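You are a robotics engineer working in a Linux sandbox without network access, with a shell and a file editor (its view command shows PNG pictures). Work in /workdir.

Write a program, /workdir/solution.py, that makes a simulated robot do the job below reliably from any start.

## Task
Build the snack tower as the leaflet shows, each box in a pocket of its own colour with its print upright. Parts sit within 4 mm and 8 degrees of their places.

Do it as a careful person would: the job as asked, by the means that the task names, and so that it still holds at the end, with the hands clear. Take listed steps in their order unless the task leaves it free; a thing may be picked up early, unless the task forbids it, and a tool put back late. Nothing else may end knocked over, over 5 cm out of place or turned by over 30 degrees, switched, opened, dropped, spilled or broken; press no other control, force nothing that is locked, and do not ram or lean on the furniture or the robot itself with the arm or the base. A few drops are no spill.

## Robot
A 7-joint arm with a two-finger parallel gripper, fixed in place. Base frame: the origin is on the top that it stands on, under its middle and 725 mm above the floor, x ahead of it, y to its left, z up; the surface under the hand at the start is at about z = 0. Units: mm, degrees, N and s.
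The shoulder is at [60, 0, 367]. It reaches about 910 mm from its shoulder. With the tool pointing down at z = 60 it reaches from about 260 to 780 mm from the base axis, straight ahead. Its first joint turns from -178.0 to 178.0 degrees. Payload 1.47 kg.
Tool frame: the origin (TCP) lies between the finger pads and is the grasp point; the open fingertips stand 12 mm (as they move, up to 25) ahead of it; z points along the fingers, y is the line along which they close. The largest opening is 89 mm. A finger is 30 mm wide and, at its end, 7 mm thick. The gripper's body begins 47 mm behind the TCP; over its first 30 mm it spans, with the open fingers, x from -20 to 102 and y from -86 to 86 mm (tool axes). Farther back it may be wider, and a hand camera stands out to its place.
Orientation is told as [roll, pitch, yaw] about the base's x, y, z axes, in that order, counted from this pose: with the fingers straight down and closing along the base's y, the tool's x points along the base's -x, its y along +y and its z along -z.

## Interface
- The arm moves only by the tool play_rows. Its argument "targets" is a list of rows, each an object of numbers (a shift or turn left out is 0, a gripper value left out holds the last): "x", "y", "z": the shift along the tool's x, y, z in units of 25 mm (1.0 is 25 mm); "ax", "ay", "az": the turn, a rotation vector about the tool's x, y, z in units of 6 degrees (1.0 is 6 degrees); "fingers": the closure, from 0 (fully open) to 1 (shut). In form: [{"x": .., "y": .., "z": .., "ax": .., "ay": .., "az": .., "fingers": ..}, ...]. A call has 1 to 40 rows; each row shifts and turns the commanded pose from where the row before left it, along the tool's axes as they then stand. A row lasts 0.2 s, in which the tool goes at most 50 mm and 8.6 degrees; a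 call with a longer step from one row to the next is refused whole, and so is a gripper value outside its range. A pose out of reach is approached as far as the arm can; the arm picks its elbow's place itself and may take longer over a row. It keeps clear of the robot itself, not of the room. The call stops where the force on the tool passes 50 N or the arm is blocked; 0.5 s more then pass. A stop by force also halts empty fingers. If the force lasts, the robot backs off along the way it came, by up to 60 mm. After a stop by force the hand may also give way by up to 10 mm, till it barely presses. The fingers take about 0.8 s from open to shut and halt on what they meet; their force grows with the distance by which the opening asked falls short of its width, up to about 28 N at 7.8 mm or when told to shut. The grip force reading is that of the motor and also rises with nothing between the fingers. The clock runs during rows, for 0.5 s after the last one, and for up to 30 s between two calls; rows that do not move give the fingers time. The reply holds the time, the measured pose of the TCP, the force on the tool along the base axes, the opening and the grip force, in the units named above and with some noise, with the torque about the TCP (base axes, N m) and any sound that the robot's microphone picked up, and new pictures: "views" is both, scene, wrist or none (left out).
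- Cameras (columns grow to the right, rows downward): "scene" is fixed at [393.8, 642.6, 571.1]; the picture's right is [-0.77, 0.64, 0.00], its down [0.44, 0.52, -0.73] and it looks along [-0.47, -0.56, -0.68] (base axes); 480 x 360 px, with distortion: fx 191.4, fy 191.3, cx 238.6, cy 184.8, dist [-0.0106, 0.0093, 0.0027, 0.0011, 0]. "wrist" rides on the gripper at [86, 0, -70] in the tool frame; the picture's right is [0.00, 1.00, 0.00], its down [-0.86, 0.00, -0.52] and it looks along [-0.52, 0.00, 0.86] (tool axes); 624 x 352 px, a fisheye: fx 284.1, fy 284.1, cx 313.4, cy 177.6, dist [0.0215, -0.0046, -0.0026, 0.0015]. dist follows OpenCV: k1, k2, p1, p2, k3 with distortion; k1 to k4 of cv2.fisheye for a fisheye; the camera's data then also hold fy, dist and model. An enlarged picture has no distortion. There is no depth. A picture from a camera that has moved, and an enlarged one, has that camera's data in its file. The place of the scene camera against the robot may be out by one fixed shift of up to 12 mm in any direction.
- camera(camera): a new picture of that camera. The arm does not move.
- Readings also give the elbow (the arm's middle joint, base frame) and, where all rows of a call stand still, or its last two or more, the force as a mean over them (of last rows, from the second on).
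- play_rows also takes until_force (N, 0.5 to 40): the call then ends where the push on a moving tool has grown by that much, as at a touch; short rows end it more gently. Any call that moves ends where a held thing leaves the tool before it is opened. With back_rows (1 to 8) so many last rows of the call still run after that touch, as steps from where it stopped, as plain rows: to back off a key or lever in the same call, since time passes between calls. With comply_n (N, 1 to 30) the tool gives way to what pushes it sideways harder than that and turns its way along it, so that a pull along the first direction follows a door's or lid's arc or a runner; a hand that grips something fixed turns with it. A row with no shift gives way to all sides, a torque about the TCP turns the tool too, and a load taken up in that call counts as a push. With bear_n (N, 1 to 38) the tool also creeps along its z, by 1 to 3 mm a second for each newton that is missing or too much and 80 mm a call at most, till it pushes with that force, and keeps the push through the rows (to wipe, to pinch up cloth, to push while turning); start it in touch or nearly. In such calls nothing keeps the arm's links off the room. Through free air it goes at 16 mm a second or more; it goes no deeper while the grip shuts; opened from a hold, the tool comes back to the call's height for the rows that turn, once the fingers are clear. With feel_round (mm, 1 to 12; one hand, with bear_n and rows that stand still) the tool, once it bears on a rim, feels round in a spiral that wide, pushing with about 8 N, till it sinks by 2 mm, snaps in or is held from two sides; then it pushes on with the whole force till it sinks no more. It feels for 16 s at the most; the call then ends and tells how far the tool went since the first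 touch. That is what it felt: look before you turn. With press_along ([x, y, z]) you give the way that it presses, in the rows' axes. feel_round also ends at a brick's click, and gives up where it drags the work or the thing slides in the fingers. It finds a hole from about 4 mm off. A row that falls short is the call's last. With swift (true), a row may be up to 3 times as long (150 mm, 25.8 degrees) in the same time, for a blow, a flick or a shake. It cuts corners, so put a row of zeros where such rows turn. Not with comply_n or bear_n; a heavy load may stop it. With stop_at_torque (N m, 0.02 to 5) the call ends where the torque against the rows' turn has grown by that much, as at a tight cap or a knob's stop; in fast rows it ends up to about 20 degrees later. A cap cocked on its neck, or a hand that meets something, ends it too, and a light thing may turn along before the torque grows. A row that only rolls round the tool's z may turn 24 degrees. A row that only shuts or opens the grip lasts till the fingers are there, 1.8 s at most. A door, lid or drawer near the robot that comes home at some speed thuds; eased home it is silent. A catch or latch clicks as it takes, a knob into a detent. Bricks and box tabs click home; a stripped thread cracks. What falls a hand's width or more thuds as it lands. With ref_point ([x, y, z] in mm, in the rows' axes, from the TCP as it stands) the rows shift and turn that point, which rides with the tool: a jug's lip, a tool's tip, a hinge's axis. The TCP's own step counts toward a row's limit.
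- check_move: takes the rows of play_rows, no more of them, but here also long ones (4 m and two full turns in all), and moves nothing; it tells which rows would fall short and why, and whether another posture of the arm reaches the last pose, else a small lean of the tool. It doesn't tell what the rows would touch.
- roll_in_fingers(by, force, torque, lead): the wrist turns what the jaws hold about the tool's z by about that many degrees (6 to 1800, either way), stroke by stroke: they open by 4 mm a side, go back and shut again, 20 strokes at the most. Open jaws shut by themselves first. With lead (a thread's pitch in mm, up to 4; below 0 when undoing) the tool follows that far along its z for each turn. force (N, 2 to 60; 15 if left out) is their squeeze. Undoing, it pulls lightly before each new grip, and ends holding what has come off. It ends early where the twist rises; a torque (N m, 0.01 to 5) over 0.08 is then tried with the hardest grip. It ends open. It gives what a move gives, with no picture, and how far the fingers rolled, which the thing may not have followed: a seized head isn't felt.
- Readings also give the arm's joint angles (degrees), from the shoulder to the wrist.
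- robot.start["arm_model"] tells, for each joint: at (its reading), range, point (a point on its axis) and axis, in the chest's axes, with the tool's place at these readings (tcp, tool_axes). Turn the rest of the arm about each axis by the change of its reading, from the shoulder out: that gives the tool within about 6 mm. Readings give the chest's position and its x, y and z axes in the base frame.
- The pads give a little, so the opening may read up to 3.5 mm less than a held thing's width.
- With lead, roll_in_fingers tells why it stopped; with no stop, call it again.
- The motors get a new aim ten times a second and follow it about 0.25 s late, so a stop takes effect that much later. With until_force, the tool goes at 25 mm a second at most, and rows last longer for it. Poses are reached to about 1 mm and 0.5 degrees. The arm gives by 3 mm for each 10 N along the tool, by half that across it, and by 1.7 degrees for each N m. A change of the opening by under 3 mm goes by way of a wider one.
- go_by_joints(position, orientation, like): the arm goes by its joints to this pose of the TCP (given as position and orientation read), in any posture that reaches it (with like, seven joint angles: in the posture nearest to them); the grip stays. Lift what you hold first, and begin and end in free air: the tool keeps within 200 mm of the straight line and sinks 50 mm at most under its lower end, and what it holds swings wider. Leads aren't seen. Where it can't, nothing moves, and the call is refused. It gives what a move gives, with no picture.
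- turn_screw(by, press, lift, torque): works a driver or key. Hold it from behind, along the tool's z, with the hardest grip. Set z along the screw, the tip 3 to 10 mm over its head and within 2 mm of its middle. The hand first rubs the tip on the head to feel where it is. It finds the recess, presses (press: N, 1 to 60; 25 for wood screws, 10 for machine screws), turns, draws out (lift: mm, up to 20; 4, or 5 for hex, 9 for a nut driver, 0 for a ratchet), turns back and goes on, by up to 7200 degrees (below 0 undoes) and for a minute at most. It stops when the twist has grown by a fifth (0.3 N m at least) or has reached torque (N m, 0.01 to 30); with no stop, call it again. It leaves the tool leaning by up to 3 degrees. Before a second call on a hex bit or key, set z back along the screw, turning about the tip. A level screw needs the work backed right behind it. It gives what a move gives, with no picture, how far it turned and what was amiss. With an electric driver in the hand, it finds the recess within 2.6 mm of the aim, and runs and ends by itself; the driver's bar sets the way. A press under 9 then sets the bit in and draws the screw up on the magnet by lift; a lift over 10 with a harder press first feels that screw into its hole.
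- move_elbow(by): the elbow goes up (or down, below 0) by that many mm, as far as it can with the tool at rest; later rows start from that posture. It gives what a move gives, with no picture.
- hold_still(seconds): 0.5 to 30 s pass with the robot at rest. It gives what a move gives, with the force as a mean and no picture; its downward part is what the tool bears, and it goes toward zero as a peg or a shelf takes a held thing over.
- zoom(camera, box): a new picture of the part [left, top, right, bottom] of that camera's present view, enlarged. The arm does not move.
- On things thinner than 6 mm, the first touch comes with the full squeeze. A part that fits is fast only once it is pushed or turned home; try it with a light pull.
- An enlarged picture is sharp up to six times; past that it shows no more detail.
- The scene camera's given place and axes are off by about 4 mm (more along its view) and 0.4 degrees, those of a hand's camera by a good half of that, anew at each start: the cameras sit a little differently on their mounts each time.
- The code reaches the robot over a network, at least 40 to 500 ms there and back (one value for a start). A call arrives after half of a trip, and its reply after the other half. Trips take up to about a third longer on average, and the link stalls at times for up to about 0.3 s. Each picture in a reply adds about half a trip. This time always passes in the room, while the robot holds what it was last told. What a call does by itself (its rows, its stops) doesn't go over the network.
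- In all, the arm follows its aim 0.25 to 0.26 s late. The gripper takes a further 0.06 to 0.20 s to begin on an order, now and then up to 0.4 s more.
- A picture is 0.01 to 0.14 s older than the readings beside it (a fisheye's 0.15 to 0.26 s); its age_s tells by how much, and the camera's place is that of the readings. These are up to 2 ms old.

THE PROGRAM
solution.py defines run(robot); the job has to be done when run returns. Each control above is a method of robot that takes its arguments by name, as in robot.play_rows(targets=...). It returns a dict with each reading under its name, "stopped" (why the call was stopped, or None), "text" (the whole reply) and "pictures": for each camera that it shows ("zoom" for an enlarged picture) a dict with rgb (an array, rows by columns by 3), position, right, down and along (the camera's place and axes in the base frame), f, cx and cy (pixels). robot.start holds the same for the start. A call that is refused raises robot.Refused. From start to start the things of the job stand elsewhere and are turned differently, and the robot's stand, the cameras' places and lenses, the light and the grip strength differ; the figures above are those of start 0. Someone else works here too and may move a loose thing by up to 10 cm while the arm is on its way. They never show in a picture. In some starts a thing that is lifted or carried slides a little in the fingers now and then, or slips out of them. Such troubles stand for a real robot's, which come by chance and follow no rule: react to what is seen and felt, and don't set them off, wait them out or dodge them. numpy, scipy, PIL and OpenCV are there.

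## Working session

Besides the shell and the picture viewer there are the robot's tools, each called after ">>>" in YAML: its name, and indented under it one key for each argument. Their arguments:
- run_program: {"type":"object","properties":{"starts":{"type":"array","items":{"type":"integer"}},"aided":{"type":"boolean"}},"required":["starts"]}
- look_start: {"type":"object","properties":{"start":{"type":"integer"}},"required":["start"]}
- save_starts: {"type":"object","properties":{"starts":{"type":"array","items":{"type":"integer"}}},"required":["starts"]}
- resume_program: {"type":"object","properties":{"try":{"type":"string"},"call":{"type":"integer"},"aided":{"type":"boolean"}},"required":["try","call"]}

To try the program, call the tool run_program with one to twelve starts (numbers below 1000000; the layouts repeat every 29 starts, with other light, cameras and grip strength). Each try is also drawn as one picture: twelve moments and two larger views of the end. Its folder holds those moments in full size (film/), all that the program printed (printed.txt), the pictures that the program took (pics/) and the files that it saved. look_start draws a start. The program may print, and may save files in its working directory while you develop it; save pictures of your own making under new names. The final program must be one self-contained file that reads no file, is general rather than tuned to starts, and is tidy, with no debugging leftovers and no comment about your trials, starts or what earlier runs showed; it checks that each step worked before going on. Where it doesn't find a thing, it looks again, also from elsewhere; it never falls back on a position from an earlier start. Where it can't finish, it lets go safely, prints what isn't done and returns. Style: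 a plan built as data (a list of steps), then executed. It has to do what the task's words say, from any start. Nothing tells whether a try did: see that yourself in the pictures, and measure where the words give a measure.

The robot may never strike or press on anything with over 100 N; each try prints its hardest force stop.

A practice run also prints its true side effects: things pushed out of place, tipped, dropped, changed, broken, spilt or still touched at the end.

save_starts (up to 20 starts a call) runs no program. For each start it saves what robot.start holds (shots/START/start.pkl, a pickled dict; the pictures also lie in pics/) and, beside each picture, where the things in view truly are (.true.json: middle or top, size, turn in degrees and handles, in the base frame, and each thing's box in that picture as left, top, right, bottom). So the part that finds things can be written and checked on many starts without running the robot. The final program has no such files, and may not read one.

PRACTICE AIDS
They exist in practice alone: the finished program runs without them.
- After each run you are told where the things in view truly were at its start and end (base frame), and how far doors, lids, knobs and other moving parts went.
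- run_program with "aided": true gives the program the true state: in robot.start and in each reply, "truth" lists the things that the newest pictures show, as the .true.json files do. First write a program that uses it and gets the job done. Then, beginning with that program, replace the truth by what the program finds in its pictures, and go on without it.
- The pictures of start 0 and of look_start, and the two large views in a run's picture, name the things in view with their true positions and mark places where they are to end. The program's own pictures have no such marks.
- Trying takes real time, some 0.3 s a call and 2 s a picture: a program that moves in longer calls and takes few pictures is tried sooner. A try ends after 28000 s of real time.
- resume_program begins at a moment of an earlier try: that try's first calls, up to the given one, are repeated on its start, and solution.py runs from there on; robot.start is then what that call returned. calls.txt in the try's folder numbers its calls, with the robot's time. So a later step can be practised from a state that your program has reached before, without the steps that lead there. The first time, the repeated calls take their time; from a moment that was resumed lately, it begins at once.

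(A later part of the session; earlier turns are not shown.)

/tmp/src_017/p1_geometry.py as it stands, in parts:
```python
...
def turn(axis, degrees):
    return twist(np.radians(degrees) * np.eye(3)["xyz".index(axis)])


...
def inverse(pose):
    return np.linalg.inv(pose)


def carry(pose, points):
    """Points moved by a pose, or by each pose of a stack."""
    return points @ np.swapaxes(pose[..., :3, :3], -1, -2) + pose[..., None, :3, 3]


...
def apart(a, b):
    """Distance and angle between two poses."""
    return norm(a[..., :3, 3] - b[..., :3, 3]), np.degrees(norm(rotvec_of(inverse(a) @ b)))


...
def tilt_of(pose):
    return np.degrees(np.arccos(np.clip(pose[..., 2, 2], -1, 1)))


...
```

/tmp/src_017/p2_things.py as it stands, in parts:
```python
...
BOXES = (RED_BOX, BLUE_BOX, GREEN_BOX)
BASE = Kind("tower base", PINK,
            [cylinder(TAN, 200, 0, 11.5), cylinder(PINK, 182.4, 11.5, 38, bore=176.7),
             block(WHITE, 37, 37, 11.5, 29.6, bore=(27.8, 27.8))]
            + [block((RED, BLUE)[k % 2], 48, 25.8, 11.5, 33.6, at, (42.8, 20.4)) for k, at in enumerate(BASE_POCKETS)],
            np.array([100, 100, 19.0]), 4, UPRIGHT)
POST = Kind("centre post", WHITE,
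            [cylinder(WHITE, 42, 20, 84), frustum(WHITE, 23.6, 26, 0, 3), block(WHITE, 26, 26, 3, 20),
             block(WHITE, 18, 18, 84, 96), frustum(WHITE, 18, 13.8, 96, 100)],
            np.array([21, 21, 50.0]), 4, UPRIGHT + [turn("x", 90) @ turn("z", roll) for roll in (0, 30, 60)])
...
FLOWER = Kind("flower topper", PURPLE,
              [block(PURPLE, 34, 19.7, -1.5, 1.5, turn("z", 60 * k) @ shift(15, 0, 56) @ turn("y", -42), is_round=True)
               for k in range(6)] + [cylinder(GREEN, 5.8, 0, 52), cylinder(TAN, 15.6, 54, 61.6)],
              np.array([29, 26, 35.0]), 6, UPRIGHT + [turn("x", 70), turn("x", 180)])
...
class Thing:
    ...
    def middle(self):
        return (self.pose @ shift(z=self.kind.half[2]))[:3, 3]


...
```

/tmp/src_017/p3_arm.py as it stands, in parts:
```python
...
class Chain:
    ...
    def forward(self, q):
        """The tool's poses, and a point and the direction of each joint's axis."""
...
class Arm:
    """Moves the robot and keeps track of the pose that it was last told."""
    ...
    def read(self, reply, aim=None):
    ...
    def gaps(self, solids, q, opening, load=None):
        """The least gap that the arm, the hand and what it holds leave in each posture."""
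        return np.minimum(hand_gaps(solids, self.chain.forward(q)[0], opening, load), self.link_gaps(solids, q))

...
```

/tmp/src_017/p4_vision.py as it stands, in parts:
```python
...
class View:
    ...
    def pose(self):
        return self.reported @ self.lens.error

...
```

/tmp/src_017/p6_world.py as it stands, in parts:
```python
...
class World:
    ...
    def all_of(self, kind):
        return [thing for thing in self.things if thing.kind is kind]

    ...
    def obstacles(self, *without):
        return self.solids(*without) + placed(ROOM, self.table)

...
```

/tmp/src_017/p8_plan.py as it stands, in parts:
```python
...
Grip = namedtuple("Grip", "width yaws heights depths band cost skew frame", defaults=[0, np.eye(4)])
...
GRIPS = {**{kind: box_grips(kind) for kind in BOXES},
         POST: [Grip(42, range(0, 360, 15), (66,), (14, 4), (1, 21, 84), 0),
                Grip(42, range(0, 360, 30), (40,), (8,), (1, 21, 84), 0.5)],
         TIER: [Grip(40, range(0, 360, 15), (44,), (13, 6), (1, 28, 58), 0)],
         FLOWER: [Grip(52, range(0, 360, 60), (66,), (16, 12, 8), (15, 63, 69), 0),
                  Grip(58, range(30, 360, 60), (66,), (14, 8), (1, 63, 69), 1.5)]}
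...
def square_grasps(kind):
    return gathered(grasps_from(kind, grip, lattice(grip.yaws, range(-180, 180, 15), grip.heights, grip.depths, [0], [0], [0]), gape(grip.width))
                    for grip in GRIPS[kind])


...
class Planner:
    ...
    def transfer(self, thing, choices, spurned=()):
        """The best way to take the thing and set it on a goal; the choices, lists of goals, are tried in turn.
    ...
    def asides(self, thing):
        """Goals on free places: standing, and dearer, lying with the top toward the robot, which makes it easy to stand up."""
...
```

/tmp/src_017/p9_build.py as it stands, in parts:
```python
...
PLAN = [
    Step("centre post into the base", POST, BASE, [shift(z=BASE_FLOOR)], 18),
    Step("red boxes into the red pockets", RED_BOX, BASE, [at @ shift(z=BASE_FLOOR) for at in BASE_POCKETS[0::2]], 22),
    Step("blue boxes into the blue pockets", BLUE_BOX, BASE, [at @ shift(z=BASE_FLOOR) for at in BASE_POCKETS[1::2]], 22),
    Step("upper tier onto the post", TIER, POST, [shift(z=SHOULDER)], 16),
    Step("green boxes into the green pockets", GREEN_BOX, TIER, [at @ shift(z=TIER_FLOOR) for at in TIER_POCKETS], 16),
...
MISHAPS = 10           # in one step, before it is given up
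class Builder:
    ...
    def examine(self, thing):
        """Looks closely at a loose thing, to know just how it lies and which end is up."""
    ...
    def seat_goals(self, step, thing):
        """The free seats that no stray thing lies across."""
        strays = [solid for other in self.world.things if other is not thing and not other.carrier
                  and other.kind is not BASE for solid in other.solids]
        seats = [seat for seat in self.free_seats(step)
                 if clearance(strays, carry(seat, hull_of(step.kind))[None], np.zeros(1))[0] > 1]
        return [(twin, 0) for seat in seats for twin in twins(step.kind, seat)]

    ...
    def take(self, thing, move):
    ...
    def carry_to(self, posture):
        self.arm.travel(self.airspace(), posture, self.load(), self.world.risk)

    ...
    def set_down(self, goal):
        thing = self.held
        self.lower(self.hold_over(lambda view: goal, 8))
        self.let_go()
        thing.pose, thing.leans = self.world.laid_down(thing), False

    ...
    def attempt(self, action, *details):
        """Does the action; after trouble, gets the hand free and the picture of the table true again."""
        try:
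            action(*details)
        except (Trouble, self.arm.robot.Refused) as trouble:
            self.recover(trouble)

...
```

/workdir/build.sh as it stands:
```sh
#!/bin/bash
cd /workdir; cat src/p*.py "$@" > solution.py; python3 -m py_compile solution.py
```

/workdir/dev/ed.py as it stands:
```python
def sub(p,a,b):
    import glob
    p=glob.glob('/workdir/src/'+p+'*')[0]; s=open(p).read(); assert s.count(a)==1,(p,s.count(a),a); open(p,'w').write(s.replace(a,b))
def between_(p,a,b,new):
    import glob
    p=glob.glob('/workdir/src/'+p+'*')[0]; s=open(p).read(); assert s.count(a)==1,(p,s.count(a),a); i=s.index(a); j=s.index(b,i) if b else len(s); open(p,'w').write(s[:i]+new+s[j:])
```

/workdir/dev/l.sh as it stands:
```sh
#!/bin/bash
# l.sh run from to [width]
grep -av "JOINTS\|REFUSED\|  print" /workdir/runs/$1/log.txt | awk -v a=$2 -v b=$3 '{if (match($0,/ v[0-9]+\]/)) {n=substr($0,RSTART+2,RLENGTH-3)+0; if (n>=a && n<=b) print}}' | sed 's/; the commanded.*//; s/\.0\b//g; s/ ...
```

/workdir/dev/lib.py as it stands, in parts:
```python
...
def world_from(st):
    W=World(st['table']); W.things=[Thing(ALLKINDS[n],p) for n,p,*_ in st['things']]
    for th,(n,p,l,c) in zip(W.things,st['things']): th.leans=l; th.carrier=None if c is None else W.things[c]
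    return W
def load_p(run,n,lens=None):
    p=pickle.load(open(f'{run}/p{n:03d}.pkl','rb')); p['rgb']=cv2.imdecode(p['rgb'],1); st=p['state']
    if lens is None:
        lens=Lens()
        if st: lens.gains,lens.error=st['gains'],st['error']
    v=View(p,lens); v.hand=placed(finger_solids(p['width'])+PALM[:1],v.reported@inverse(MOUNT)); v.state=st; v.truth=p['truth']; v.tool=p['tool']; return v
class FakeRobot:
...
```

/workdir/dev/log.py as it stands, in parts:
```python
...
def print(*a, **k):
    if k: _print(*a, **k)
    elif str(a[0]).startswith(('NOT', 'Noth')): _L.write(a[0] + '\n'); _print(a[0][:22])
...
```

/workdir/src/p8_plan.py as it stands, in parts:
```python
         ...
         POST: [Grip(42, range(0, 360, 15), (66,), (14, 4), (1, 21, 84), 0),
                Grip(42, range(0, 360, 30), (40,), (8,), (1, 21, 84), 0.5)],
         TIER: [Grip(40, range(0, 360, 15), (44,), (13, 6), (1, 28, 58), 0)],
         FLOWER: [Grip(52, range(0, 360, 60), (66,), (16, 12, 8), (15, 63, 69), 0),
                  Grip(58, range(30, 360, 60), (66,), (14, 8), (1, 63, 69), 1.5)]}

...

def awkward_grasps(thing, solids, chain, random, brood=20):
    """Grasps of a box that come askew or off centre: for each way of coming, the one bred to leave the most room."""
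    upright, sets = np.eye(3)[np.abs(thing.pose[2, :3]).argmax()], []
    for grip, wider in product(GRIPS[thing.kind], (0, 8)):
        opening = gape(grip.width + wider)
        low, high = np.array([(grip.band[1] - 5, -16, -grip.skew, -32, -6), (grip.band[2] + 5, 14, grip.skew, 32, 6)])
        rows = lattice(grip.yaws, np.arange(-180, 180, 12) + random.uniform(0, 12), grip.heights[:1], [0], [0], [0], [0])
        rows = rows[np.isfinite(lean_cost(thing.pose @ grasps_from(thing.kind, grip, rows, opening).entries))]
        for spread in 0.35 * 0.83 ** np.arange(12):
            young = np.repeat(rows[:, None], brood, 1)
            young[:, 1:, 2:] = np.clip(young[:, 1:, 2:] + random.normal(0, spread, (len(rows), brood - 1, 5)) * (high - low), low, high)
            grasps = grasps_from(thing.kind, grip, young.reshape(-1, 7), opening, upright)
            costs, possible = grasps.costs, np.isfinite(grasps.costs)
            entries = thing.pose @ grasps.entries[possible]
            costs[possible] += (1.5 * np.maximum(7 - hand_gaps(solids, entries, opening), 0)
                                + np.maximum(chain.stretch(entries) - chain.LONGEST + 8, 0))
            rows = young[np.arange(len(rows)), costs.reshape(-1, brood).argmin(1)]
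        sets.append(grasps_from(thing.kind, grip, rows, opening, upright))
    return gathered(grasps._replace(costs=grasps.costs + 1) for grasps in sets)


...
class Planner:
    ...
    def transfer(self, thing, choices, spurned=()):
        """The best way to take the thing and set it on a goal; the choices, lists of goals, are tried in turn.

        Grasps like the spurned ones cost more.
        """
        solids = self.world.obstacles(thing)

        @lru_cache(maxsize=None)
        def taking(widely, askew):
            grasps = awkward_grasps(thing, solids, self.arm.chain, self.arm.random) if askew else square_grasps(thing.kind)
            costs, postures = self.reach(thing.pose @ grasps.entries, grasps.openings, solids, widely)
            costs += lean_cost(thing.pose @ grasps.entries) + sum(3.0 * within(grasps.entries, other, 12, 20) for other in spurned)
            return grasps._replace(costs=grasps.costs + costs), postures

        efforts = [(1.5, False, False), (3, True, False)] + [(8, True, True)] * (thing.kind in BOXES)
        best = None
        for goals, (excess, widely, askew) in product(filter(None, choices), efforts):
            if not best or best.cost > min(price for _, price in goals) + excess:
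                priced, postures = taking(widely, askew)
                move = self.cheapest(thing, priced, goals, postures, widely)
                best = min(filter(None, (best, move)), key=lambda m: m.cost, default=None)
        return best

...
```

```bash
cd /workdir && cat > /tmp/t.py <<'E'
exec(open('/workdir/dev/lib.py').read())
for run,n in (('runs/015_start43',84),):
    a=load_p(run,n); b=load_p(run,n+1); W=world_from(b.state); arm=Arm(FakeRobot(43))
    qa,qb=a.state['q'],b.state['q']; print(np.degrees(qa),np.degrees(qb),a.state['width'],b.state['width'])
    P=np.linspace(qa,qb,11); T=arm.chain.forward(P)[0]; F=W.all_of(FLOWER)[0]; print(F.middle, a.tool[:3,3], b.tool[:3,3])
    for q,t in zip(P,T): print(t[:3,3].round(0), round(180-float(tilt_of(t))), arm.gaps(F.solids,q[None],50.).round(1), arm.gaps(W.obstacles(),q[None],50.).round(1))
    for k in range(n-2,n+10): print(k,[(t['name'],t['centre'],t['tilt']) for t in load_p(run,k).truth if 'flo' in t['name']])
for k in range(104,114): print(k,[(t['name'],t['centre'],t['tilt']) for t in load_p('runs/016_start30',k).truth if 'flo' in t['name']])
E
OMP_NUM_THREADS=1 python3 /tmp/t.py; dev/l.sh 016_start30 100 112 | grep -a 'PLAN\|TROUB\|SOUND\|flower'| cut -c1-150; dev/l.sh 017_start60 101 108 | cut -c1-150;  dev/l.sh 015_start43 89 95 | cut -c1-150
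```

```text
[-32.   45.6  -1.5  88.2 -30.   34.4 -10.3] [ -43.4   64.5    1.    57.5   -1.    58.3 -109.9] 31.8 49.8
[ 567.74 -555.42   35.02] [ 605.3 -406.6  135.3] [ 567.8 -472.3   83.2]
[ 606. -406.  136.] 23 [40.] [40.]
[ 602. -418.  131.] 22 [40.] [40.]
[ 597. -428.  125.] 20 [40.] [40.]
[ 593. -437.  120.] 18 [40.] [40.]
[ 589. -445.  114.] 16 [35.2] [35.2]
[ 585. -452.  109.] 13 [29.9] [29.9]
[ 581. -457.  103.] 11 [25.8] [25.8]
[ 577. -462.   97.] 8 [23.5] [23.5]
[ 574. -466.   92.] 6 [22.8] [22.8]
[ 571. -469.   87.] 3 [22.8] [22.8]
[ 568. -472.   83.] 0 [23.1] [23.1]
82 [('flower topper', [567.0, -554.0, 35.0], 0)]
83 [('flower topper', [567.0, -554.0, 35.0], 0)]
84 [('flower topper', [567.0, -554.0, 35.0], 0)]
85 [('flower topper', [488.0, -582.0, 14.0], 70)]
86 [('flower topper', [488.0, -582.0, 14.0], 70)]
87 [('flower topper', [488.0, -582.0, 14.0], 70)]
88 [('flower topper', [488.0, -582.0, 14.0], 70)]
89 [('flower topper', [488.0, -582.0, 14.0], 70)]
90 [('flower topper', [488.0, -582.0, 14.0], 70)]
91 [('flower topper', [488.0, -582.0, 14.0], 70)]
92 [('flower topper', [488.0, -582.0, 14.0], 70)]
93 [('flower topper', [488.0, -582.0, 14.0], 70)]
104 [('flower topper', [93.0, -552.0, 14.0], 70)]
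105 [('flower topper', [93.0, -552.0, 14.0], 70)]
106 [('flower topper', [93.0, -552.0, 14.0], 70)]
107 [('flower topper', [93.0, -552.0, 14.0], 70)]
108 [('flower topper', [93.0, -552.0, 14.0], 70)]
109 [('flower topper', [93.0, -552.0, 14.0], 70)]
110 [('flower topper', [93.0, -552.0, 14.0], 70)]
111 [('flower topper', [93.0, -552.0, 14.0], 70)]
112 [('flower topper', [93.0, -552.0, 14.0], 70)]
113 [('flower topper', [93.0, -552.0, 14.0], 70)]
[v103] PLAN green [-34, -473, 18]t90 cost 3.8 w18 lean 45/45 to [265, -298, 104] t0 0.9s
[v108] forget flower[113, -554, 35]t0
[v108] TROUBLE the flower topper isn't where it was
[v111] discover flower topper flower[91, -553, 15]t70 [0.65, 3892.41, 0.71] 1.5s
[v112]   track flower[92, -552, 15]t70 True [0.79, 157] moved [0.1, 0]  ERR[-1.2, 0.1, 0.7] tilt70/70 yaw0.8
[v101]   track green [148, -727, 9]t90 True [1, 131] moved [0, 0]  ERR[-0, -0.8, 0] tilt90/90 yaw0.1
[v102]   track green [149, -727, 9]t90 True [1, 115] moved [0.5, 0]  ERR[0.6, -0.6, -0] tilt90/90 yaw0.2
[v102] PLAN green [149, -727, 9]t90 cost 7.6 w36 lean 15/75 to [257, -320, 104] t0 0.9s
[v103]   track green [149, -727, 9]t90 False [0.02, 113] moved [0, 0]  ERR[8.6, -53.6, -0] tilt90/90 yaw1.2
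[v103] forget green [149, -727, 9]t90
[v103] TROUBLE the green mint box isn't where it was
[v106]   track tower [308, -320, 19]t0 False [0.64, 171] moved [0, 0]  ERR[0.1, -0.3, 0.1] tilt0.2/0 yaw-0.5
[v106]   track centre[308, -320, 62]t0 None [0, 0] moved [0, 0]  ERR[0.3, -0.2, 0.1] tilt0.2/0 yaw0.5
[v106]   track tower [308, -320, 19]t0 True [0.64, 171] moved [0.3, 0.5]  ERR[0.3, -0, 0.2] tilt0.2/0 yaw-0
[v106] discover green mint box green [140, -673, 9]t90 [0.87, 5689.45, 0.93] 1.9s
[v107]   track green [140, -674, 9]t90 True [1, 131] moved [0, 0]  ERR[0.2, -0.6, 0] tilt90/90 yaw0.4
[v108]   track green [139, -674, 9]t90 True [1, 112] moved [0.5, 0]  ERR[-0.6, -0.5, -0] tilt90/90 yaw0.3
[v108] PLAN green [139, -674, 9]t90 cost 6.3 w36 lean 45/45 to [257, -320, 104] t0 0.9s
[v89] forget flower[568, -555, 35]t0
[v89] TROUBLE the flower topper isn't where it was
[v92]   track tower [515, -150, 19]t0 False [0.27, 55] moved [0, 0]  ERR[0.5, -0.4, 0] tilt0.1/0 yaw-0.6
[v92] FIND_AGAIN tower [515, -150, 19]t0 [0, 0]  ERR[0.5, -0.4, 0] tilt0.1/0 yaw-0.6
[v92] discover flower topper flower[488, -584, 15]t70 [0.7, 4259.47, 0.78] 1.5s
[v93]   track flower[488, -583, 15]t70 True [0.79, 159] moved [0, 0.2]  ERR[-0.1, -0.8, 0.7] tilt70/70 yaw-29.5
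[v94]   track flower[488, -583, 15]t70 True [0.77, 133] moved [0.1, 0.3]  ERR[-0.2, -0.7, 0.7] tilt70/70 yaw-29.8
[v94] PLAN flower[488, -583, 15]t70 cost 4.6 w58 lean 25/45 to [516, -150, 132] t0 0.3s
[v95]   track flower[488, -583, 15]t70 True [0.8, 162] moved [0.4, 0.3]  ERR[0.3, -0.8, 0.7] tilt70/70 yaw-29.5
```

```bash
cd /workdir && cat > dev/tk.py <<'E'
# plan for a recorded state: tk.py run n kind3
exec(open('/workdir/dev/lib.py').read())
def setup(run,n):
    run=glob.glob('/workdir/runs/*'+run)[-1]; v=load_p(run,int(n)); B=Builder(FakeRobot(int(run.split('start')[1])))
    B.world=W=world_from(v.state); B.base=W.all_of(BASE)[0]; B.planner=Planner(B.arm,W); B.arm.q=v.state['q']; return B
def plan(B,th):
    step=[s for s in PLAN if s.kind is th.kind][0]; seats=B.seat_goals(step,th); t=time.time(); m=B.planner.transfer(th,[seats]+B.planner.asides(th))
    if m is None: return f'NONE {time.time()-t:.0f}s'
    return f"c{m.cost:.1f} w{m.width:.0f} o{m.opening:.0f} {180 - tilt_of(th.pose @ m.entry):.0f}/{180 - tilt_of(m.goal @ m.grasp):.0f} at{m.grasp[:3,3].round(0)} skew{apart(m.entry,m.grasp)[1]:.0f} {'seat' if any(m.goal is s for s,_ in seats) else 'aside t%.0f'%tilt_of(m.goal)} {time.time()-t:.0f}s"
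if __name__=='__main__':
  for a in sys.argv[1:]:
    run,n,k=a.split(':'); B=setup(run,n); th=[t for t in B.world.things if t.kind.name.startswith(k) and not t.carrier][-1]; print(a,th.middle,plan(B,th))
E
python3 - <<'E'
exec(open('/workdir/dev/ed.py').read())
sub('p8','''                Grip(42, range(0, 360, 30), (40,), (8,), (1, 21, 84), 0.5)],''','''                Grip(42, range(0, 360, 30), (40,), (8,), (1, 21, 84), 0.5),
                Grip(18, range(0, 360, 90), (102,), (6,), (9, 84, 96), 4, 45)],''')
sub('p8','''                  Grip(58, range(30, 360, 60), (66,), (14, 8), (1, 63, 69), 1.5)]}''','''                  Grip(58, range(30, 360, 60), (66,), (14, 8), (1, 63, 69), 1.5),
                  Grip(58, range(30, 360, 60), (60, 54), (8, 4), (1, 63, 69), 3)]}''')
E
OMP_NUM_THREADS=1 python3 dev/tk.py 017_start60:120:flo 017_start66:23:cen
```

```text
017_start60:120:flo [ 308.24 -471.     14.67] c6.5 w58 o72 5/75 at[15.  8. 58.] skew0 seat 1s
017_start66:23:cen [672.04  -7.83  20.99] NONE 0s
```

```bash
cd /workdir && python3 - <<'E'
exec(open('/workdir/dev/ed.py').read())
sub('p8','''"""Grasps of a box that come askew''','''"""Grasps that come askew''')
sub('p8','''product(GRIPS[thing.kind], (0, 8)):''','''product(askew_grips(thing.kind), (0, 8)):''')
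sub('p8','''(grip.band[1] - 5, -16, -grip.skew, -32, -6), (grip.band[2] + 5, 14''','''(grip.band[1] - 8, -16, -grip.skew, -32, -6), (grip.band[2] + 8, 14''')
sub('p8','''def awkward_grasps(''','''def askew_grips(kind):
    return [grip for grip in GRIPS[kind] if grip.skew]


def awkward_grasps(''')
sub('p8','''[(8, True, True)] * (thing.kind in BOXES)''','''[(8, True, True)] * bool(askew_grips(thing.kind))''')
E
cat > /tmp/t.py <<'E'
src=open('/workdir/dev/tk.py').read().split("if __name__")[0]; exec(src)
B=setup('017_start66',23); th=B.world.all_of(POST)[0]; p0=th.pose.copy(); print(carry(inverse(B.world.table),th.middle[None]))
for roll in (0,15,30,45,60,75):
    th.pose=p0@turn('z',roll); print(roll,plan(B,th),flush=True)
E
OMP_NUM_THREADS=1 python3 /tmp/t.py
```

```text
[[376.04 328.17  20.99]]
0 c17.2 w18 o40 40/72 at[ 28.   0. 104.] skew12 seat 3s
15 c23.5 w18 o32 44/81 at[ 27.   0. 108.] skew28 seat 4s
30 c25.8 w18 o32 50/62 at[ -0. -22. 114.] skew48 seat 5s
45 c21.6 w18 o32 52/76 at[ -0. -28. 108.] skew27 seat 4s
60 c16.5 w18 o32 52/73 at[ -0. -25. 108.] skew10 seat 3s
75 c16.2 w18 o32 48/68 at[ -0. -25. 112.] skew24 seat 3s
```

```bash
cd /workdir && cat > dev/griptest.py <<'E'


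# ======== development only: lay the post and the flower down, then take them by the spare grips alone
def _build(s):
    global PLAN
    PLAN = [PLAN[0], PLAN[3], PLAN[5]]
    for kind in (POST, FLOWER):
        th = s.world.all_of(kind)[0]
        def lay():
            s.examine(th); goals = s.planner.asides(th)[1]
            goals = [(g @ turn('z', np.random.uniform(0, 90)) if kind is POST else g, c) for g, c in goals]
            m = s.planner.transfer(th, [goals]); s.take(th, m); s.carry_to(m.to_set); s.set_down(m.goal)
        s.attempt(lay)
    GRIPS[POST] = GRIPS[POST][-1:]; GRIPS[FLOWER] = GRIPS[FLOWER][-1:]; square_grasps.cache_clear()
    _b0(s)
_b0 = Builder.build; Builder.build = _build; MISHAPS = 3
E
./build.sh dev/log.py dev/griptest.py
```

```text
(no output)
```

>>> run_program:
  starts: [1,4,8,12,17,21]
  aided: true

```text
start 1: the program ran to its end; ended at 356 s after 167 calls; force stops 0; side effects: none; picture: runs/018_start1/film.png
truly, at the start (base frame, mm): tower base middle [274.0, -348.0, 19.0], turned -80.0 degrees; centre post middle [354.0, -70.0, 58.0], turned 79.0 degrees; red wafer box middle [172.0, -210.0, 9.0], turned 140.0 degrees; blue wafer box middle [256.0, 34.0, 48.0], turned -130.0 degrees; red wafer box middle [237.0, -109.0, 48.0], turned -132.0 degrees; blue wafer box middle [569.0, 146.0, 40.0], turned 27.0 degrees; red wafer box middle [406.0, -101.0, 48.0], turned 65.0 degrees; blue wafer box middle [595.0, 49.0, 40.0], turned 81.0 degrees; red wafer box middle [533.0, -69.0, 40.0], turned 116.0 degrees; blue wafer box middle [378.0, 198.0, 40.0], turned 73.0 degrees; green mint box middle [456.0, -350.0, 28.0], turned -87.0 degrees; green mint box middle [147.0, -540.0, 18.0], turned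 -77.0 degrees; green mint box middle [413.0, -554.0, 36.0], turned 20.0 degrees; green mint box middle [344.0, -589.0, 36.0], turned 165.0 degrees; upper tier middle [430.0, -749.0, 37.0], turned -123.0 degrees; flower topper middle [114.0, -554.0, 35.0], turned 137.0 degrees
truly, at the end (base frame, mm): tower base middle [274.0, -348.0, 19.0], turned -80.0 degrees; centre post middle [274.0, -348.0, 62.0], turned -80.0 degrees; red wafer box middle [172.0, -210.0, 9.0], turned 140.0 degrees; blue wafer box middle [256.0, 34.0, 48.0], turned -130.0 degrees; red wafer box middle [237.0, -109.0, 48.0], turned -132.0 degrees; blue wafer box middle [569.0, 146.0, 40.0], turned 27.0 degrees; red wafer box middle [406.0, -101.0, 48.0], turned 65.0 degrees; blue wafer box middle [595.0, 49.0, 40.0], turned 81.0 degrees; red wafer box middle [533.0, -69.0, 40.0], turned 116.0 degrees; blue wafer box middle [378.0, 198.0, 40.0], turned 73.0 degrees; green mint box middle [456.0, -350.0, 28.0], turned -87.0 degrees; green mint box middle [147.0, -540.0, 18.0], turned -77.0 degrees; green mint box middle [413.0, -554.0, 36.0], turned 20.0 degrees; green mint box middle [344.0, -589.0, 36.0], turned 165.0 degrees; upper tier middle [274.0, -349.0, 125.0], turned 11.0 degrees; flower topper middle [274.0, -349.0, 167.0], turned -49.0 degrees

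start 4: the program ran to its end; ended at 642 s after 373 calls; force stops 0; side effects: none; picture: runs/018_start4/film.png
truly, at the start (base frame, mm): tower base middle [336.0, -323.0, 19.0], turned -7.0 degrees; centre post middle [133.0, -307.0, 50.0], turned 103.0 degrees; red wafer box middle [403.0, 164.0, 40.0], turned 140.0 degrees; blue wafer box middle [402.0, -124.0, 48.0], turned 170.0 degrees; red wafer box middle [169.0, 163.0, 40.0], turned -177.0 degrees; blue wafer box middle [131.0, -390.0, 40.0], turned -64.0 degrees; red wafer box middle [427.0, 46.0, 48.0], turned 104.0 degrees; blue wafer box middle [370.0, 191.0, 9.0], turned -29.0 degrees; red wafer box middle [350.0, -173.0, 40.0], turned -54.0 degrees; blue wafer box middle [257.0, 83.0, 48.0], turned -60.0 degrees; green mint box middle [194.0, -398.0, 28.0], turned 113.0 degrees; green mint box middle [109.0, -600.0, 28.0], turned 101.0 degrees; green mint box middle [69.0, -462.0, 28.0], turned 90.0 degrees; green mint box middle [150.0, -452.0, 28.0], turned 18.0 degrees; upper tier middle [401.0, -715.0, 37.0], turned 134.0 degrees; flower topper middle [452.0, -501.0, 35.0], turned -178.0 degrees
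truly, at the end (base frame, mm): tower base middle [336.0, -322.0, 19.0], turned -7.0 degrees; centre post middle [336.0, -322.0, 62.0], turned 173.0 degrees; red wafer box middle [403.0, 164.0, 40.0], turned 140.0 degrees; blue wafer box middle [402.0, -124.0, 48.0], turned 170.0 degrees; red wafer box middle [169.0, 163.0, 40.0], turned -177.0 degrees; blue wafer box middle [131.0, -390.0, 40.0], turned -64.0 degrees; red wafer box middle [427.0, 46.0, 48.0], turned 104.0 degrees; blue wafer box middle [370.0, 191.0, 9.0], turned -29.0 degrees; red wafer box middle [350.0, -173.0, 40.0], turned -54.0 degrees; blue wafer box middle [257.0, 83.0, 48.0], turned -60.0 degrees; green mint box middle [194.0, -398.0, 28.0], turned 113.0 degrees; green mint box middle [109.0, -600.0, 28.0], turned 101.0 degrees; green mint box middle [69.0, -462.0, 28.0], turned 90.0 degrees; green mint box middle [150.0, -452.0, 28.0], turned 18.0 degrees; upper tier middle [335.0, -322.0, 125.0], turned -97.0 degrees; flower topper middle [482.0, -416.0, 15.0], turned 16.0 degrees
NOT DONE: flower into

start 8: the program ran to its end; ended at 343 s after 188 calls; force stops 0; side effects: none; picture: runs/018_start8/film.png
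truly, at the start (base frame, mm): tower base middle [305.0, -375.0, 19.0], turned 92.0 degrees; centre post middle [267.0, -57.0, 58.0], turned 105.0 degrees; red wafer box middle [370.0, 188.0, 40.0], turned 65.0 degrees; blue wafer box middle [261.0, 119.0, 48.0], turned -7.0 degrees; red wafer box middle [484.0, -48.0, 20.0], turned 141.0 degrees; blue wafer box middle [452.0, -197.0, 40.0], turned 77.0 degrees; red wafer box middle [290.0, 188.0, 40.0], turned 93.0 degrees; blue wafer box middle [255.0, 19.0, 48.0], turned 103.0 degrees; red wafer box middle [281.0, -209.0, 40.0], turned -134.0 degrees; blue wafer box middle [197.0, -193.0, 40.0], turned -92.0 degrees; green mint box middle [462.0, -410.0, 28.0], turned 94.0 degrees; green mint box middle [164.0, -354.0, 28.0], turned 91.0 degrees; green mint box middle [60.0, -657.0, 28.0], turned 105.0 degrees; green mint box middle [82.0, -506.0, 28.0], turned 147.0 degrees; upper tier middle [400.0, -759.0, 37.0], turned -74.0 degrees; flower topper middle [91.0, -434.0, 35.0], turned -48.0 degrees
truly, at the end (base frame, mm): tower base middle [305.0, -375.0, 19.0], turned 92.0 degrees; centre post middle [305.0, -375.0, 62.0], turned 2.0 degrees; red wafer box middle [370.0, 188.0, 40.0], turned 65.0 degrees; blue wafer box middle [261.0, 119.0, 48.0], turned -7.0 degrees; red wafer box middle [484.0, -48.0, 20.0], turned 141.0 degrees; blue wafer box middle [452.0, -197.0, 40.0], turned 77.0 degrees; red wafer box middle [290.0, 188.0, 40.0], turned 93.0 degrees; blue wafer box middle [255.0, 19.0, 48.0], turned 103.0 degrees; red wafer box middle [281.0, -209.0, 40.0], turned -134.0 degrees; blue wafer box middle [197.0, -193.0, 40.0], turned -92.0 degrees; green mint box middle [462.0, -410.0, 28.0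], turned 94.0 degrees; green mint box middle [164.0, -354.0, 28.0], turned 91.0 degrees; green mint box middle [60.0, -657.0, 28.0], turned 105.0 degrees; green mint box middle [82.0, -506.0, 28.0], turned 147.0 degrees; upper tier middle [305.0, -374.0, 125.0], turned -178.0 degrees; flower topper middle [304.0, -375.0, 167.0], turned 63.0 degrees

start 12: the program ran to its end; ended at 666 s after 440 calls; force stops 0; side effects: none; picture: runs/018_start12/film.png
truly, at the start (base frame, mm): tower base middle [259.0, 182.0, 19.0], turned -90.0 degrees; centre post middle [393.0, 325.0, 50.0], turned -20.0 degrees; red wafer box middle [221.0, 623.0, 48.0], turned 8.0 degrees; blue wafer box middle [261.0, 325.0, 40.0], turned -131.0 degrees; red wafer box middle [490.0, 630.0, 9.0], turned -65.0 degrees; blue wafer box middle [352.0, 454.0, 48.0], turned -60.0 degrees; red wafer box middle [457.0, 399.0, 40.0], turned -112.0 degrees; blue wafer box middle [254.0, 539.0, 48.0], turned 77.0 degrees; red wafer box middle [485.0, 432.0, 9.0], turned -130.0 degrees; blue wafer box middle [155.0, 676.0, 40.0], turned -165.0 degrees; green mint box middle [423.0, 35.0, 28.0], turned 54.0 degrees; green mint box middle [271.0, -103.0, 36.0], turned 100.0 degrees; green mint box middle [145.0, -194.0, 9.0], turned 121.0 degrees; green mint box middle [143.0, -297.0, 9.0], turned -58.0 degrees; upper tier middle [440.0, -206.0, 37.0], turned 59.0 degrees; flower topper middle [325.0, 30.0, 35.0], turned -60.0 degrees
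truly, at the end (base frame, mm): tower base middle [259.0, 182.0, 19.0], turned -90.0 degrees; centre post middle [259.0, 182.0, 62.0], turned -1.0 degrees; red wafer box middle [221.0, 623.0, 48.0], turned 8.0 degrees; blue wafer box middle [261.0, 325.0, 40.0], turned -131.0 degrees; red wafer box middle [490.0, 630.0, 9.0], turned -65.0 degrees; blue wafer box middle [352.0, 454.0, 48.0], turned -60.0 degrees; red wafer box middle [458.0, 400.0, 40.0], turned -110.0 degrees; blue wafer box middle [254.0, 539.0, 48.0], turned 77.0 degrees; red wafer box middle [485.0, 433.0, 9.0], turned -130.0 degrees; blue wafer box middle [155.0, 676.0, 40.0], turned -165.0 degrees; green mint box middle [423.0, 35.0, 28.0], turned 54.0 degrees; green mint box middle [271.0, -103.0, 36.0], turned 100.0 degrees; green mint box middle [145.0, -194.0, 9.0], turned 121.0 degrees; green mint box middle [143.0, -297.0, 9.0], turned -58.0 degrees; upper tier middle [259.0, 183.0, 125.0], turned -1.0 degrees; flower topper middle [261.0, 61.0, 15.0], turned 35.0 degrees
NOT DONE: flower into

start 17: the program ran to its end; ended at 445 s after 271 calls; force stops 0; side effects: none; picture: runs/018_start17/film.png
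truly, at the start (base frame, mm): tower base middle [213.0, -284.0, 19.0], turned -2.0 degrees; centre post middle [281.0, 229.0, 50.0], turned -67.0 degrees; red wafer box middle [562.0, 9.0, 40.0], turned 95.0 degrees; blue wafer box middle [474.0, -14.0, 40.0], turned -116.0 degrees; red wafer box middle [426.0, 43.0, 48.0], turned 30.0 degrees; blue wafer box middle [306.0, -165.0, 20.0], turned 90.0 degrees; red wafer box middle [493.0, 59.0, 40.0], turned -65.0 degrees; blue wafer box middle [469.0, 190.0, 40.0], turned 6.0 degrees; red wafer box middle [461.0, -247.0, 40.0], turned -81.0 degrees; blue wafer box middle [172.0, -144.0, 40.0], turned 46.0 degrees; green mint box middle [246.0, -496.0, 36.0], turned 120.0 degrees; green mint box middle [195.0, -768.0, 28.0], turned 15.0 degrees; green mint box middle [86.0, -578.0, 28.0], turned -30.0 degrees; green mint box middle [294.0, -494.0, 36.0], turned 88.0 degrees; upper tier middle [367.0, -648.0, 37.0], turned 39.0 degrees; flower topper middle [363.0, -452.0, 43.0], turned -42.0 degrees
truly, at the end (base frame, mm): tower base middle [213.0, -284.0, 19.0], turned -2.0 degrees; centre post middle [213.0, -283.0, 62.0], turned 178.0 degrees; red wafer box middle [562.0, 9.0, 40.0], turned 95.0 degrees; blue wafer box middle [474.0, -14.0, 40.0], turned -116.0 degrees; red wafer box middle [426.0, 43.0, 48.0], turned 30.0 degrees; blue wafer box middle [306.0, -165.0, 20.0], turned 90.0 degrees; red wafer box middle [493.0, 59.0, 40.0], turned -65.0 degrees; blue wafer box middle [469.0, 190.0, 40.0], turned 6.0 degrees; red wafer box middle [461.0, -247.0, 40.0], turned -81.0 degrees; blue wafer box middle [172.0, -144.0, 40.0], turned 46.0 degrees; green mint box middle [246.0, -496.0, 36.0], turned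 120.0 degrees; green mint box middle [195.0, -768.0, 28.0], turned 15.0 degrees; green mint box middle [86.0, -578.0, 28.0], turned -30.0 degrees; green mint box middle [294.0, -494.0, 36.0], turned 88.0 degrees; upper tier middle [213.0, -283.0, 125.0], turned -92.0 degrees; flower topper middle [213.0, -284.0, 167.0], turned 149.0 degrees

start 21: the program ran to its end; ended at 716 s after 459 calls; force stops 0; side effects: none; picture: runs/018_start21/film.png
truly, at the start (base frame, mm): tower base middle [320.0, -311.0, 19.0], turned -85.0 degrees; centre post middle [483.0, -218.0, 21.0], turned -2.0 degrees; red wafer box middle [422.0, 2.0, 48.0], turned -59.0 degrees; blue wafer box middle [524.0, 79.0, 40.0], turned 76.0 degrees; red wafer box middle [351.0, 12.0, 48.0], turned 112.0 degrees; blue wafer box middle [94.0, -392.0, 40.0], turned 53.0 degrees; red wafer box middle [340.0, -95.0, 48.0], turned 176.0 degrees; blue wafer box middle [521.0, 13.0, 40.0], turned 124.0 degrees; red wafer box middle [251.0, -192.0, 15.0], turned 23.0 degrees; blue wafer box middle [311.0, 202.0, 20.0], turned 88.0 degrees; green mint box middle [243.0, -460.0, 28.0], turned -12.0 degrees; green mint box middle [170.0, -349.0, 28.0], turned 170.0 degrees; green mint box middle [130.0, -440.0, 28.0], turned -3.0 degrees; green mint box middle [66.0, -478.0, 28.0], turned -159.0 degrees; upper tier middle [327.0, -783.0, 37.0], turned 27.0 degrees; flower topper middle [423.0, -523.0, 43.0], turned -24.0 degrees
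truly, at the end (base frame, mm): tower base middle [320.0, -311.0, 19.0], turned -85.0 degrees; centre post middle [320.0, -311.0, 62.0], turned -175.0 degrees; red wafer box middle [422.0, 2.0, 48.0], turned -59.0 degrees; blue wafer box middle [524.0, 79.0, 40.0], turned 76.0 degrees; red wafer box middle [351.0, 12.0, 48.0], turned 112.0 degrees; blue wafer box middle [94.0, -392.0, 40.0], turned 53.0 degrees; red wafer box middle [340.0, -95.0, 48.0], turned 176.0 degrees; blue wafer box middle [521.0, 13.0, 40.0], turned 124.0 degrees; red wafer box middle [250.0, -192.0, 15.0], turned 24.0 degrees; blue wafer box middle [311.0, 202.0, 20.0], turned 88.0 degrees; green mint box middle [243.0, -460.0, 28.0], turned -12.0 degrees; green mint box middle [170.0, -349.0, 28.0], turned 170.0 degrees; green mint box middle [130.0, -440.0, 28.0], turned -3.0 degrees; green mint box middle [66.0, -478.0, 28.0], turned -159.0 degrees; upper tier middle [320.0, -310.0, 125.0], turned -175.0 degrees; flower topper middle [320.0, -311.0, 167.0], turned -175.0 degrees
```

```bash
cd /workdir; for d in runs/018_start*; do echo "== $d"; grep -a 'TROUBLE\|PLAN' $d/log.txt | sed 's/; the commanded.*//; s/TROUBLE the/T/; s/\.0//g' | cut -c1-130; done
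```

```text
== runs/018_start1
[103s v16] PLAN centre[353, -71, 58]t0 cost 17 w42 lean 45/45 to [-44, -524, 21] t90 1.7s
[113s v17] T centre post has shifted
[131s v21] PLAN flower[114, -555, 35]t0 cost 17.3 w58 lean 45/25 to [-3, -507, 3] t70 1.6s
[185s v25] PLAN centre[354, -71, 58]t0 cost 6.5 w18 lean 0/0 to [274, -350, 12] t0 0.4s
[232s v30] PLAN upper [430, -750, 37]t0 cost 2.6 w40 lean 45/45 to [273, -350, 96] t0 0.3s
[291s v36] PLAN flower[1, -474, 15]t70 cost 4.8 w58 lean 40/30 to [274, -350, 132] t0 0.5s
== runs/018_start12
[102s v16] PLAN centre[393, 325, 50]t0 cost 17 w42 lean 45/45 to [458, 294, 21] t90 2.5s
[141s v18] T centre post can't be made out in the fingers
[169s v22] PLAN flower[326, 30, 35]t0 cost 17 w58 lean 45/25 to [658, -161, 3] t70 0.5s
[177s v23] T flower topper isn't where it was
[198s v28] PLAN centre[478, 271, 21]t90 cost 11.2 w18 lean 27/63 to [259, 182, 12] t0 3.6s
[426s v33] T centre post doesn't go in
[467s v40] PLAN centre[31, 435, 50]t0 cost 6.9 w18 lean 0/0 to [260, 181, 12] t0 0.4s
[508s v45] PLAN upper [441, -206, 37]t0 cost 0.6 w40 lean 0/0 to [260, 182, 96] t0 0.3s
[556s v51] PLAN none flower[262, 61, 16]t67L 0.2s
[556s v51] T flower topper can't be taken
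[578s v56] PLAN none flower[262, 61, 16]t68L 0.2s
[578s v56] T flower topper can't be taken
[600s v61] PLAN none flower[262, 61, 16]t68L 0.2s
[600s v61] T flower topper can't be taken
[624s v66] PLAN none flower[262, 61, 16]t68L 0.2s
[624s v66] T flower topper can't be taken
[649s v71] PLAN none flower[262, 61, 16]t68L 0.2s
[649s v71] T flower topper can't be taken
== runs/018_start17
[98s v16] PLAN centre[281, 228, 50]t0 cost 16.7 w42 lean 60/30 to [640, 140, 21] t90 0.6s
[143s v20] PLAN flower[362, -453, 43]t0 cost 17.3 w58 lean 45/25 to [34, -460, 3] t70 2.1s
[199s v25] PLAN centre[590, 126, 21]t90 cost 8.1 w18 lean 15/75 to [213, -285, 12] t0 4.1s
[261s v31] PLAN upper [367, -649, 37]t0L cost 0.8 w40 lean 15/15 to [212, -288, 96] t0 0.3s
[282s v32] T held thing left the tool
[298s v36] PLAN upper [361, -625, 37]t0 cost 0.7 w40 lean 15/15 to [212, -284, 96] t0 0.2s
[344s v42] PLAN flower[36, -427, 15]t70 cost 4.9 w58 lean 40/30 to [212, -284, 132] t0 0.6s
[369s v43] T held thing left the tool
[392s v48] PLAN flower[43, -426, 15]t70 cost 4.9 w58 lean 25/45 to [213, -284, 132] t0 0.6s
== runs/018_start21
[115s v17] PLAN centre[483, -218, 21]t90 cost 17.5 w42 lean 30/2 to [532, 242, 21] t90 0.5s
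[168s v22] PLAN flower[423, -523, 43]t0 cost 17.3 w58 lean 45/25 to [-41, -437, 3] t70 1.6s
[228s v27] PLAN centre[488, 218, 21]t90 cost 7.8 w18 lean 30/60 to [320, -311, 12] t0 0.3s
[488s v36] T centre post doesn't go in
[542s v42] T centre post isn't where it was
[561s v46] PLAN centre[-44, -581, 50]t0 cost 6.7 w18 lean 0/0 to [320, -311, 12] t0 0.4s
[606s v51] PLAN upper [326, -784, 37]t0 cost 2.5 w40 lean 45/45 to [319, -312, 96] t0 0.4s
[655s v57] PLAN flower[-33, -406, 15]t70 cost 5 w58 lean 25/45 to [320, -311, 132] t0 0.6s
== runs/018_start4
[104s v16] PLAN centre[133, -308, 50]t0 cost 16.8 w42 lean 60/30 to [-45, -454, 21] t90 0.4s
[155s v20] PLAN flower[452, -502, 35]t0 cost 17.3 w58 lean 30/40 to [-39, -611, 3] t70 1.7s
[174s v21] T flower topper wasn't gripped well
[199s v26] PLAN centre[-37, -404, 21]t90 cost 7.8 w18 lean 30/60 to [335, -323, 12] t0 0.3s
[446s v32] T centre post slipped out
[463s v36] PLAN upper [401, -716, 37]t0 cost 1.4 w40 lean 30/30 to [335, -323, 96] t0 0.4s
[515s v42] PLAN none flower[482, -417, 16]t68L 0.2s
[515s v42] T flower topper can't be taken
[541s v47] PLAN none flower[482, -415, 16]t68L 0.1s
[541s v47] T flower topper can't be taken
[569s v52] PLAN none flower[482, -415, 16]t68L 0.1s
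[569s v52] T flower topper can't be taken
[598s v57] PLAN none flower[481, -416, 16]t68L 0.1s
[598s v57] T flower topper can't be taken
[624s v62] PLAN none flower[482, -417, 15]t69L 0.1s
[624s v62] T flower topper can't be taken
== runs/018_start8
[94s v16] PLAN centre[267, -58, 58]t0 cost 16.5 w42 lean 60/30 to [571, 89, 21] t90 0.4s
[141s v20] PLAN flower[92, -435, 35]t0 cost 17.3 w58 lean 45/25 to [-41, -437, 3] t70 1.7s
[193s v25] PLAN centre[521, 79, 21]t90 cost 11 w18 lean 32/75 to [305, -375, 12] t0 3.1s
[245s v30] PLAN upper [400, -760, 37]t0 cost 2.7 w40 lean 45/45 to [305, -375, 96] t0 0.3s
[288s v36] PLAN flower[-35, -403, 15]t70 cost 5.1 w58 lean 25/45 to [305, -376, 132] t0 0.5s
```

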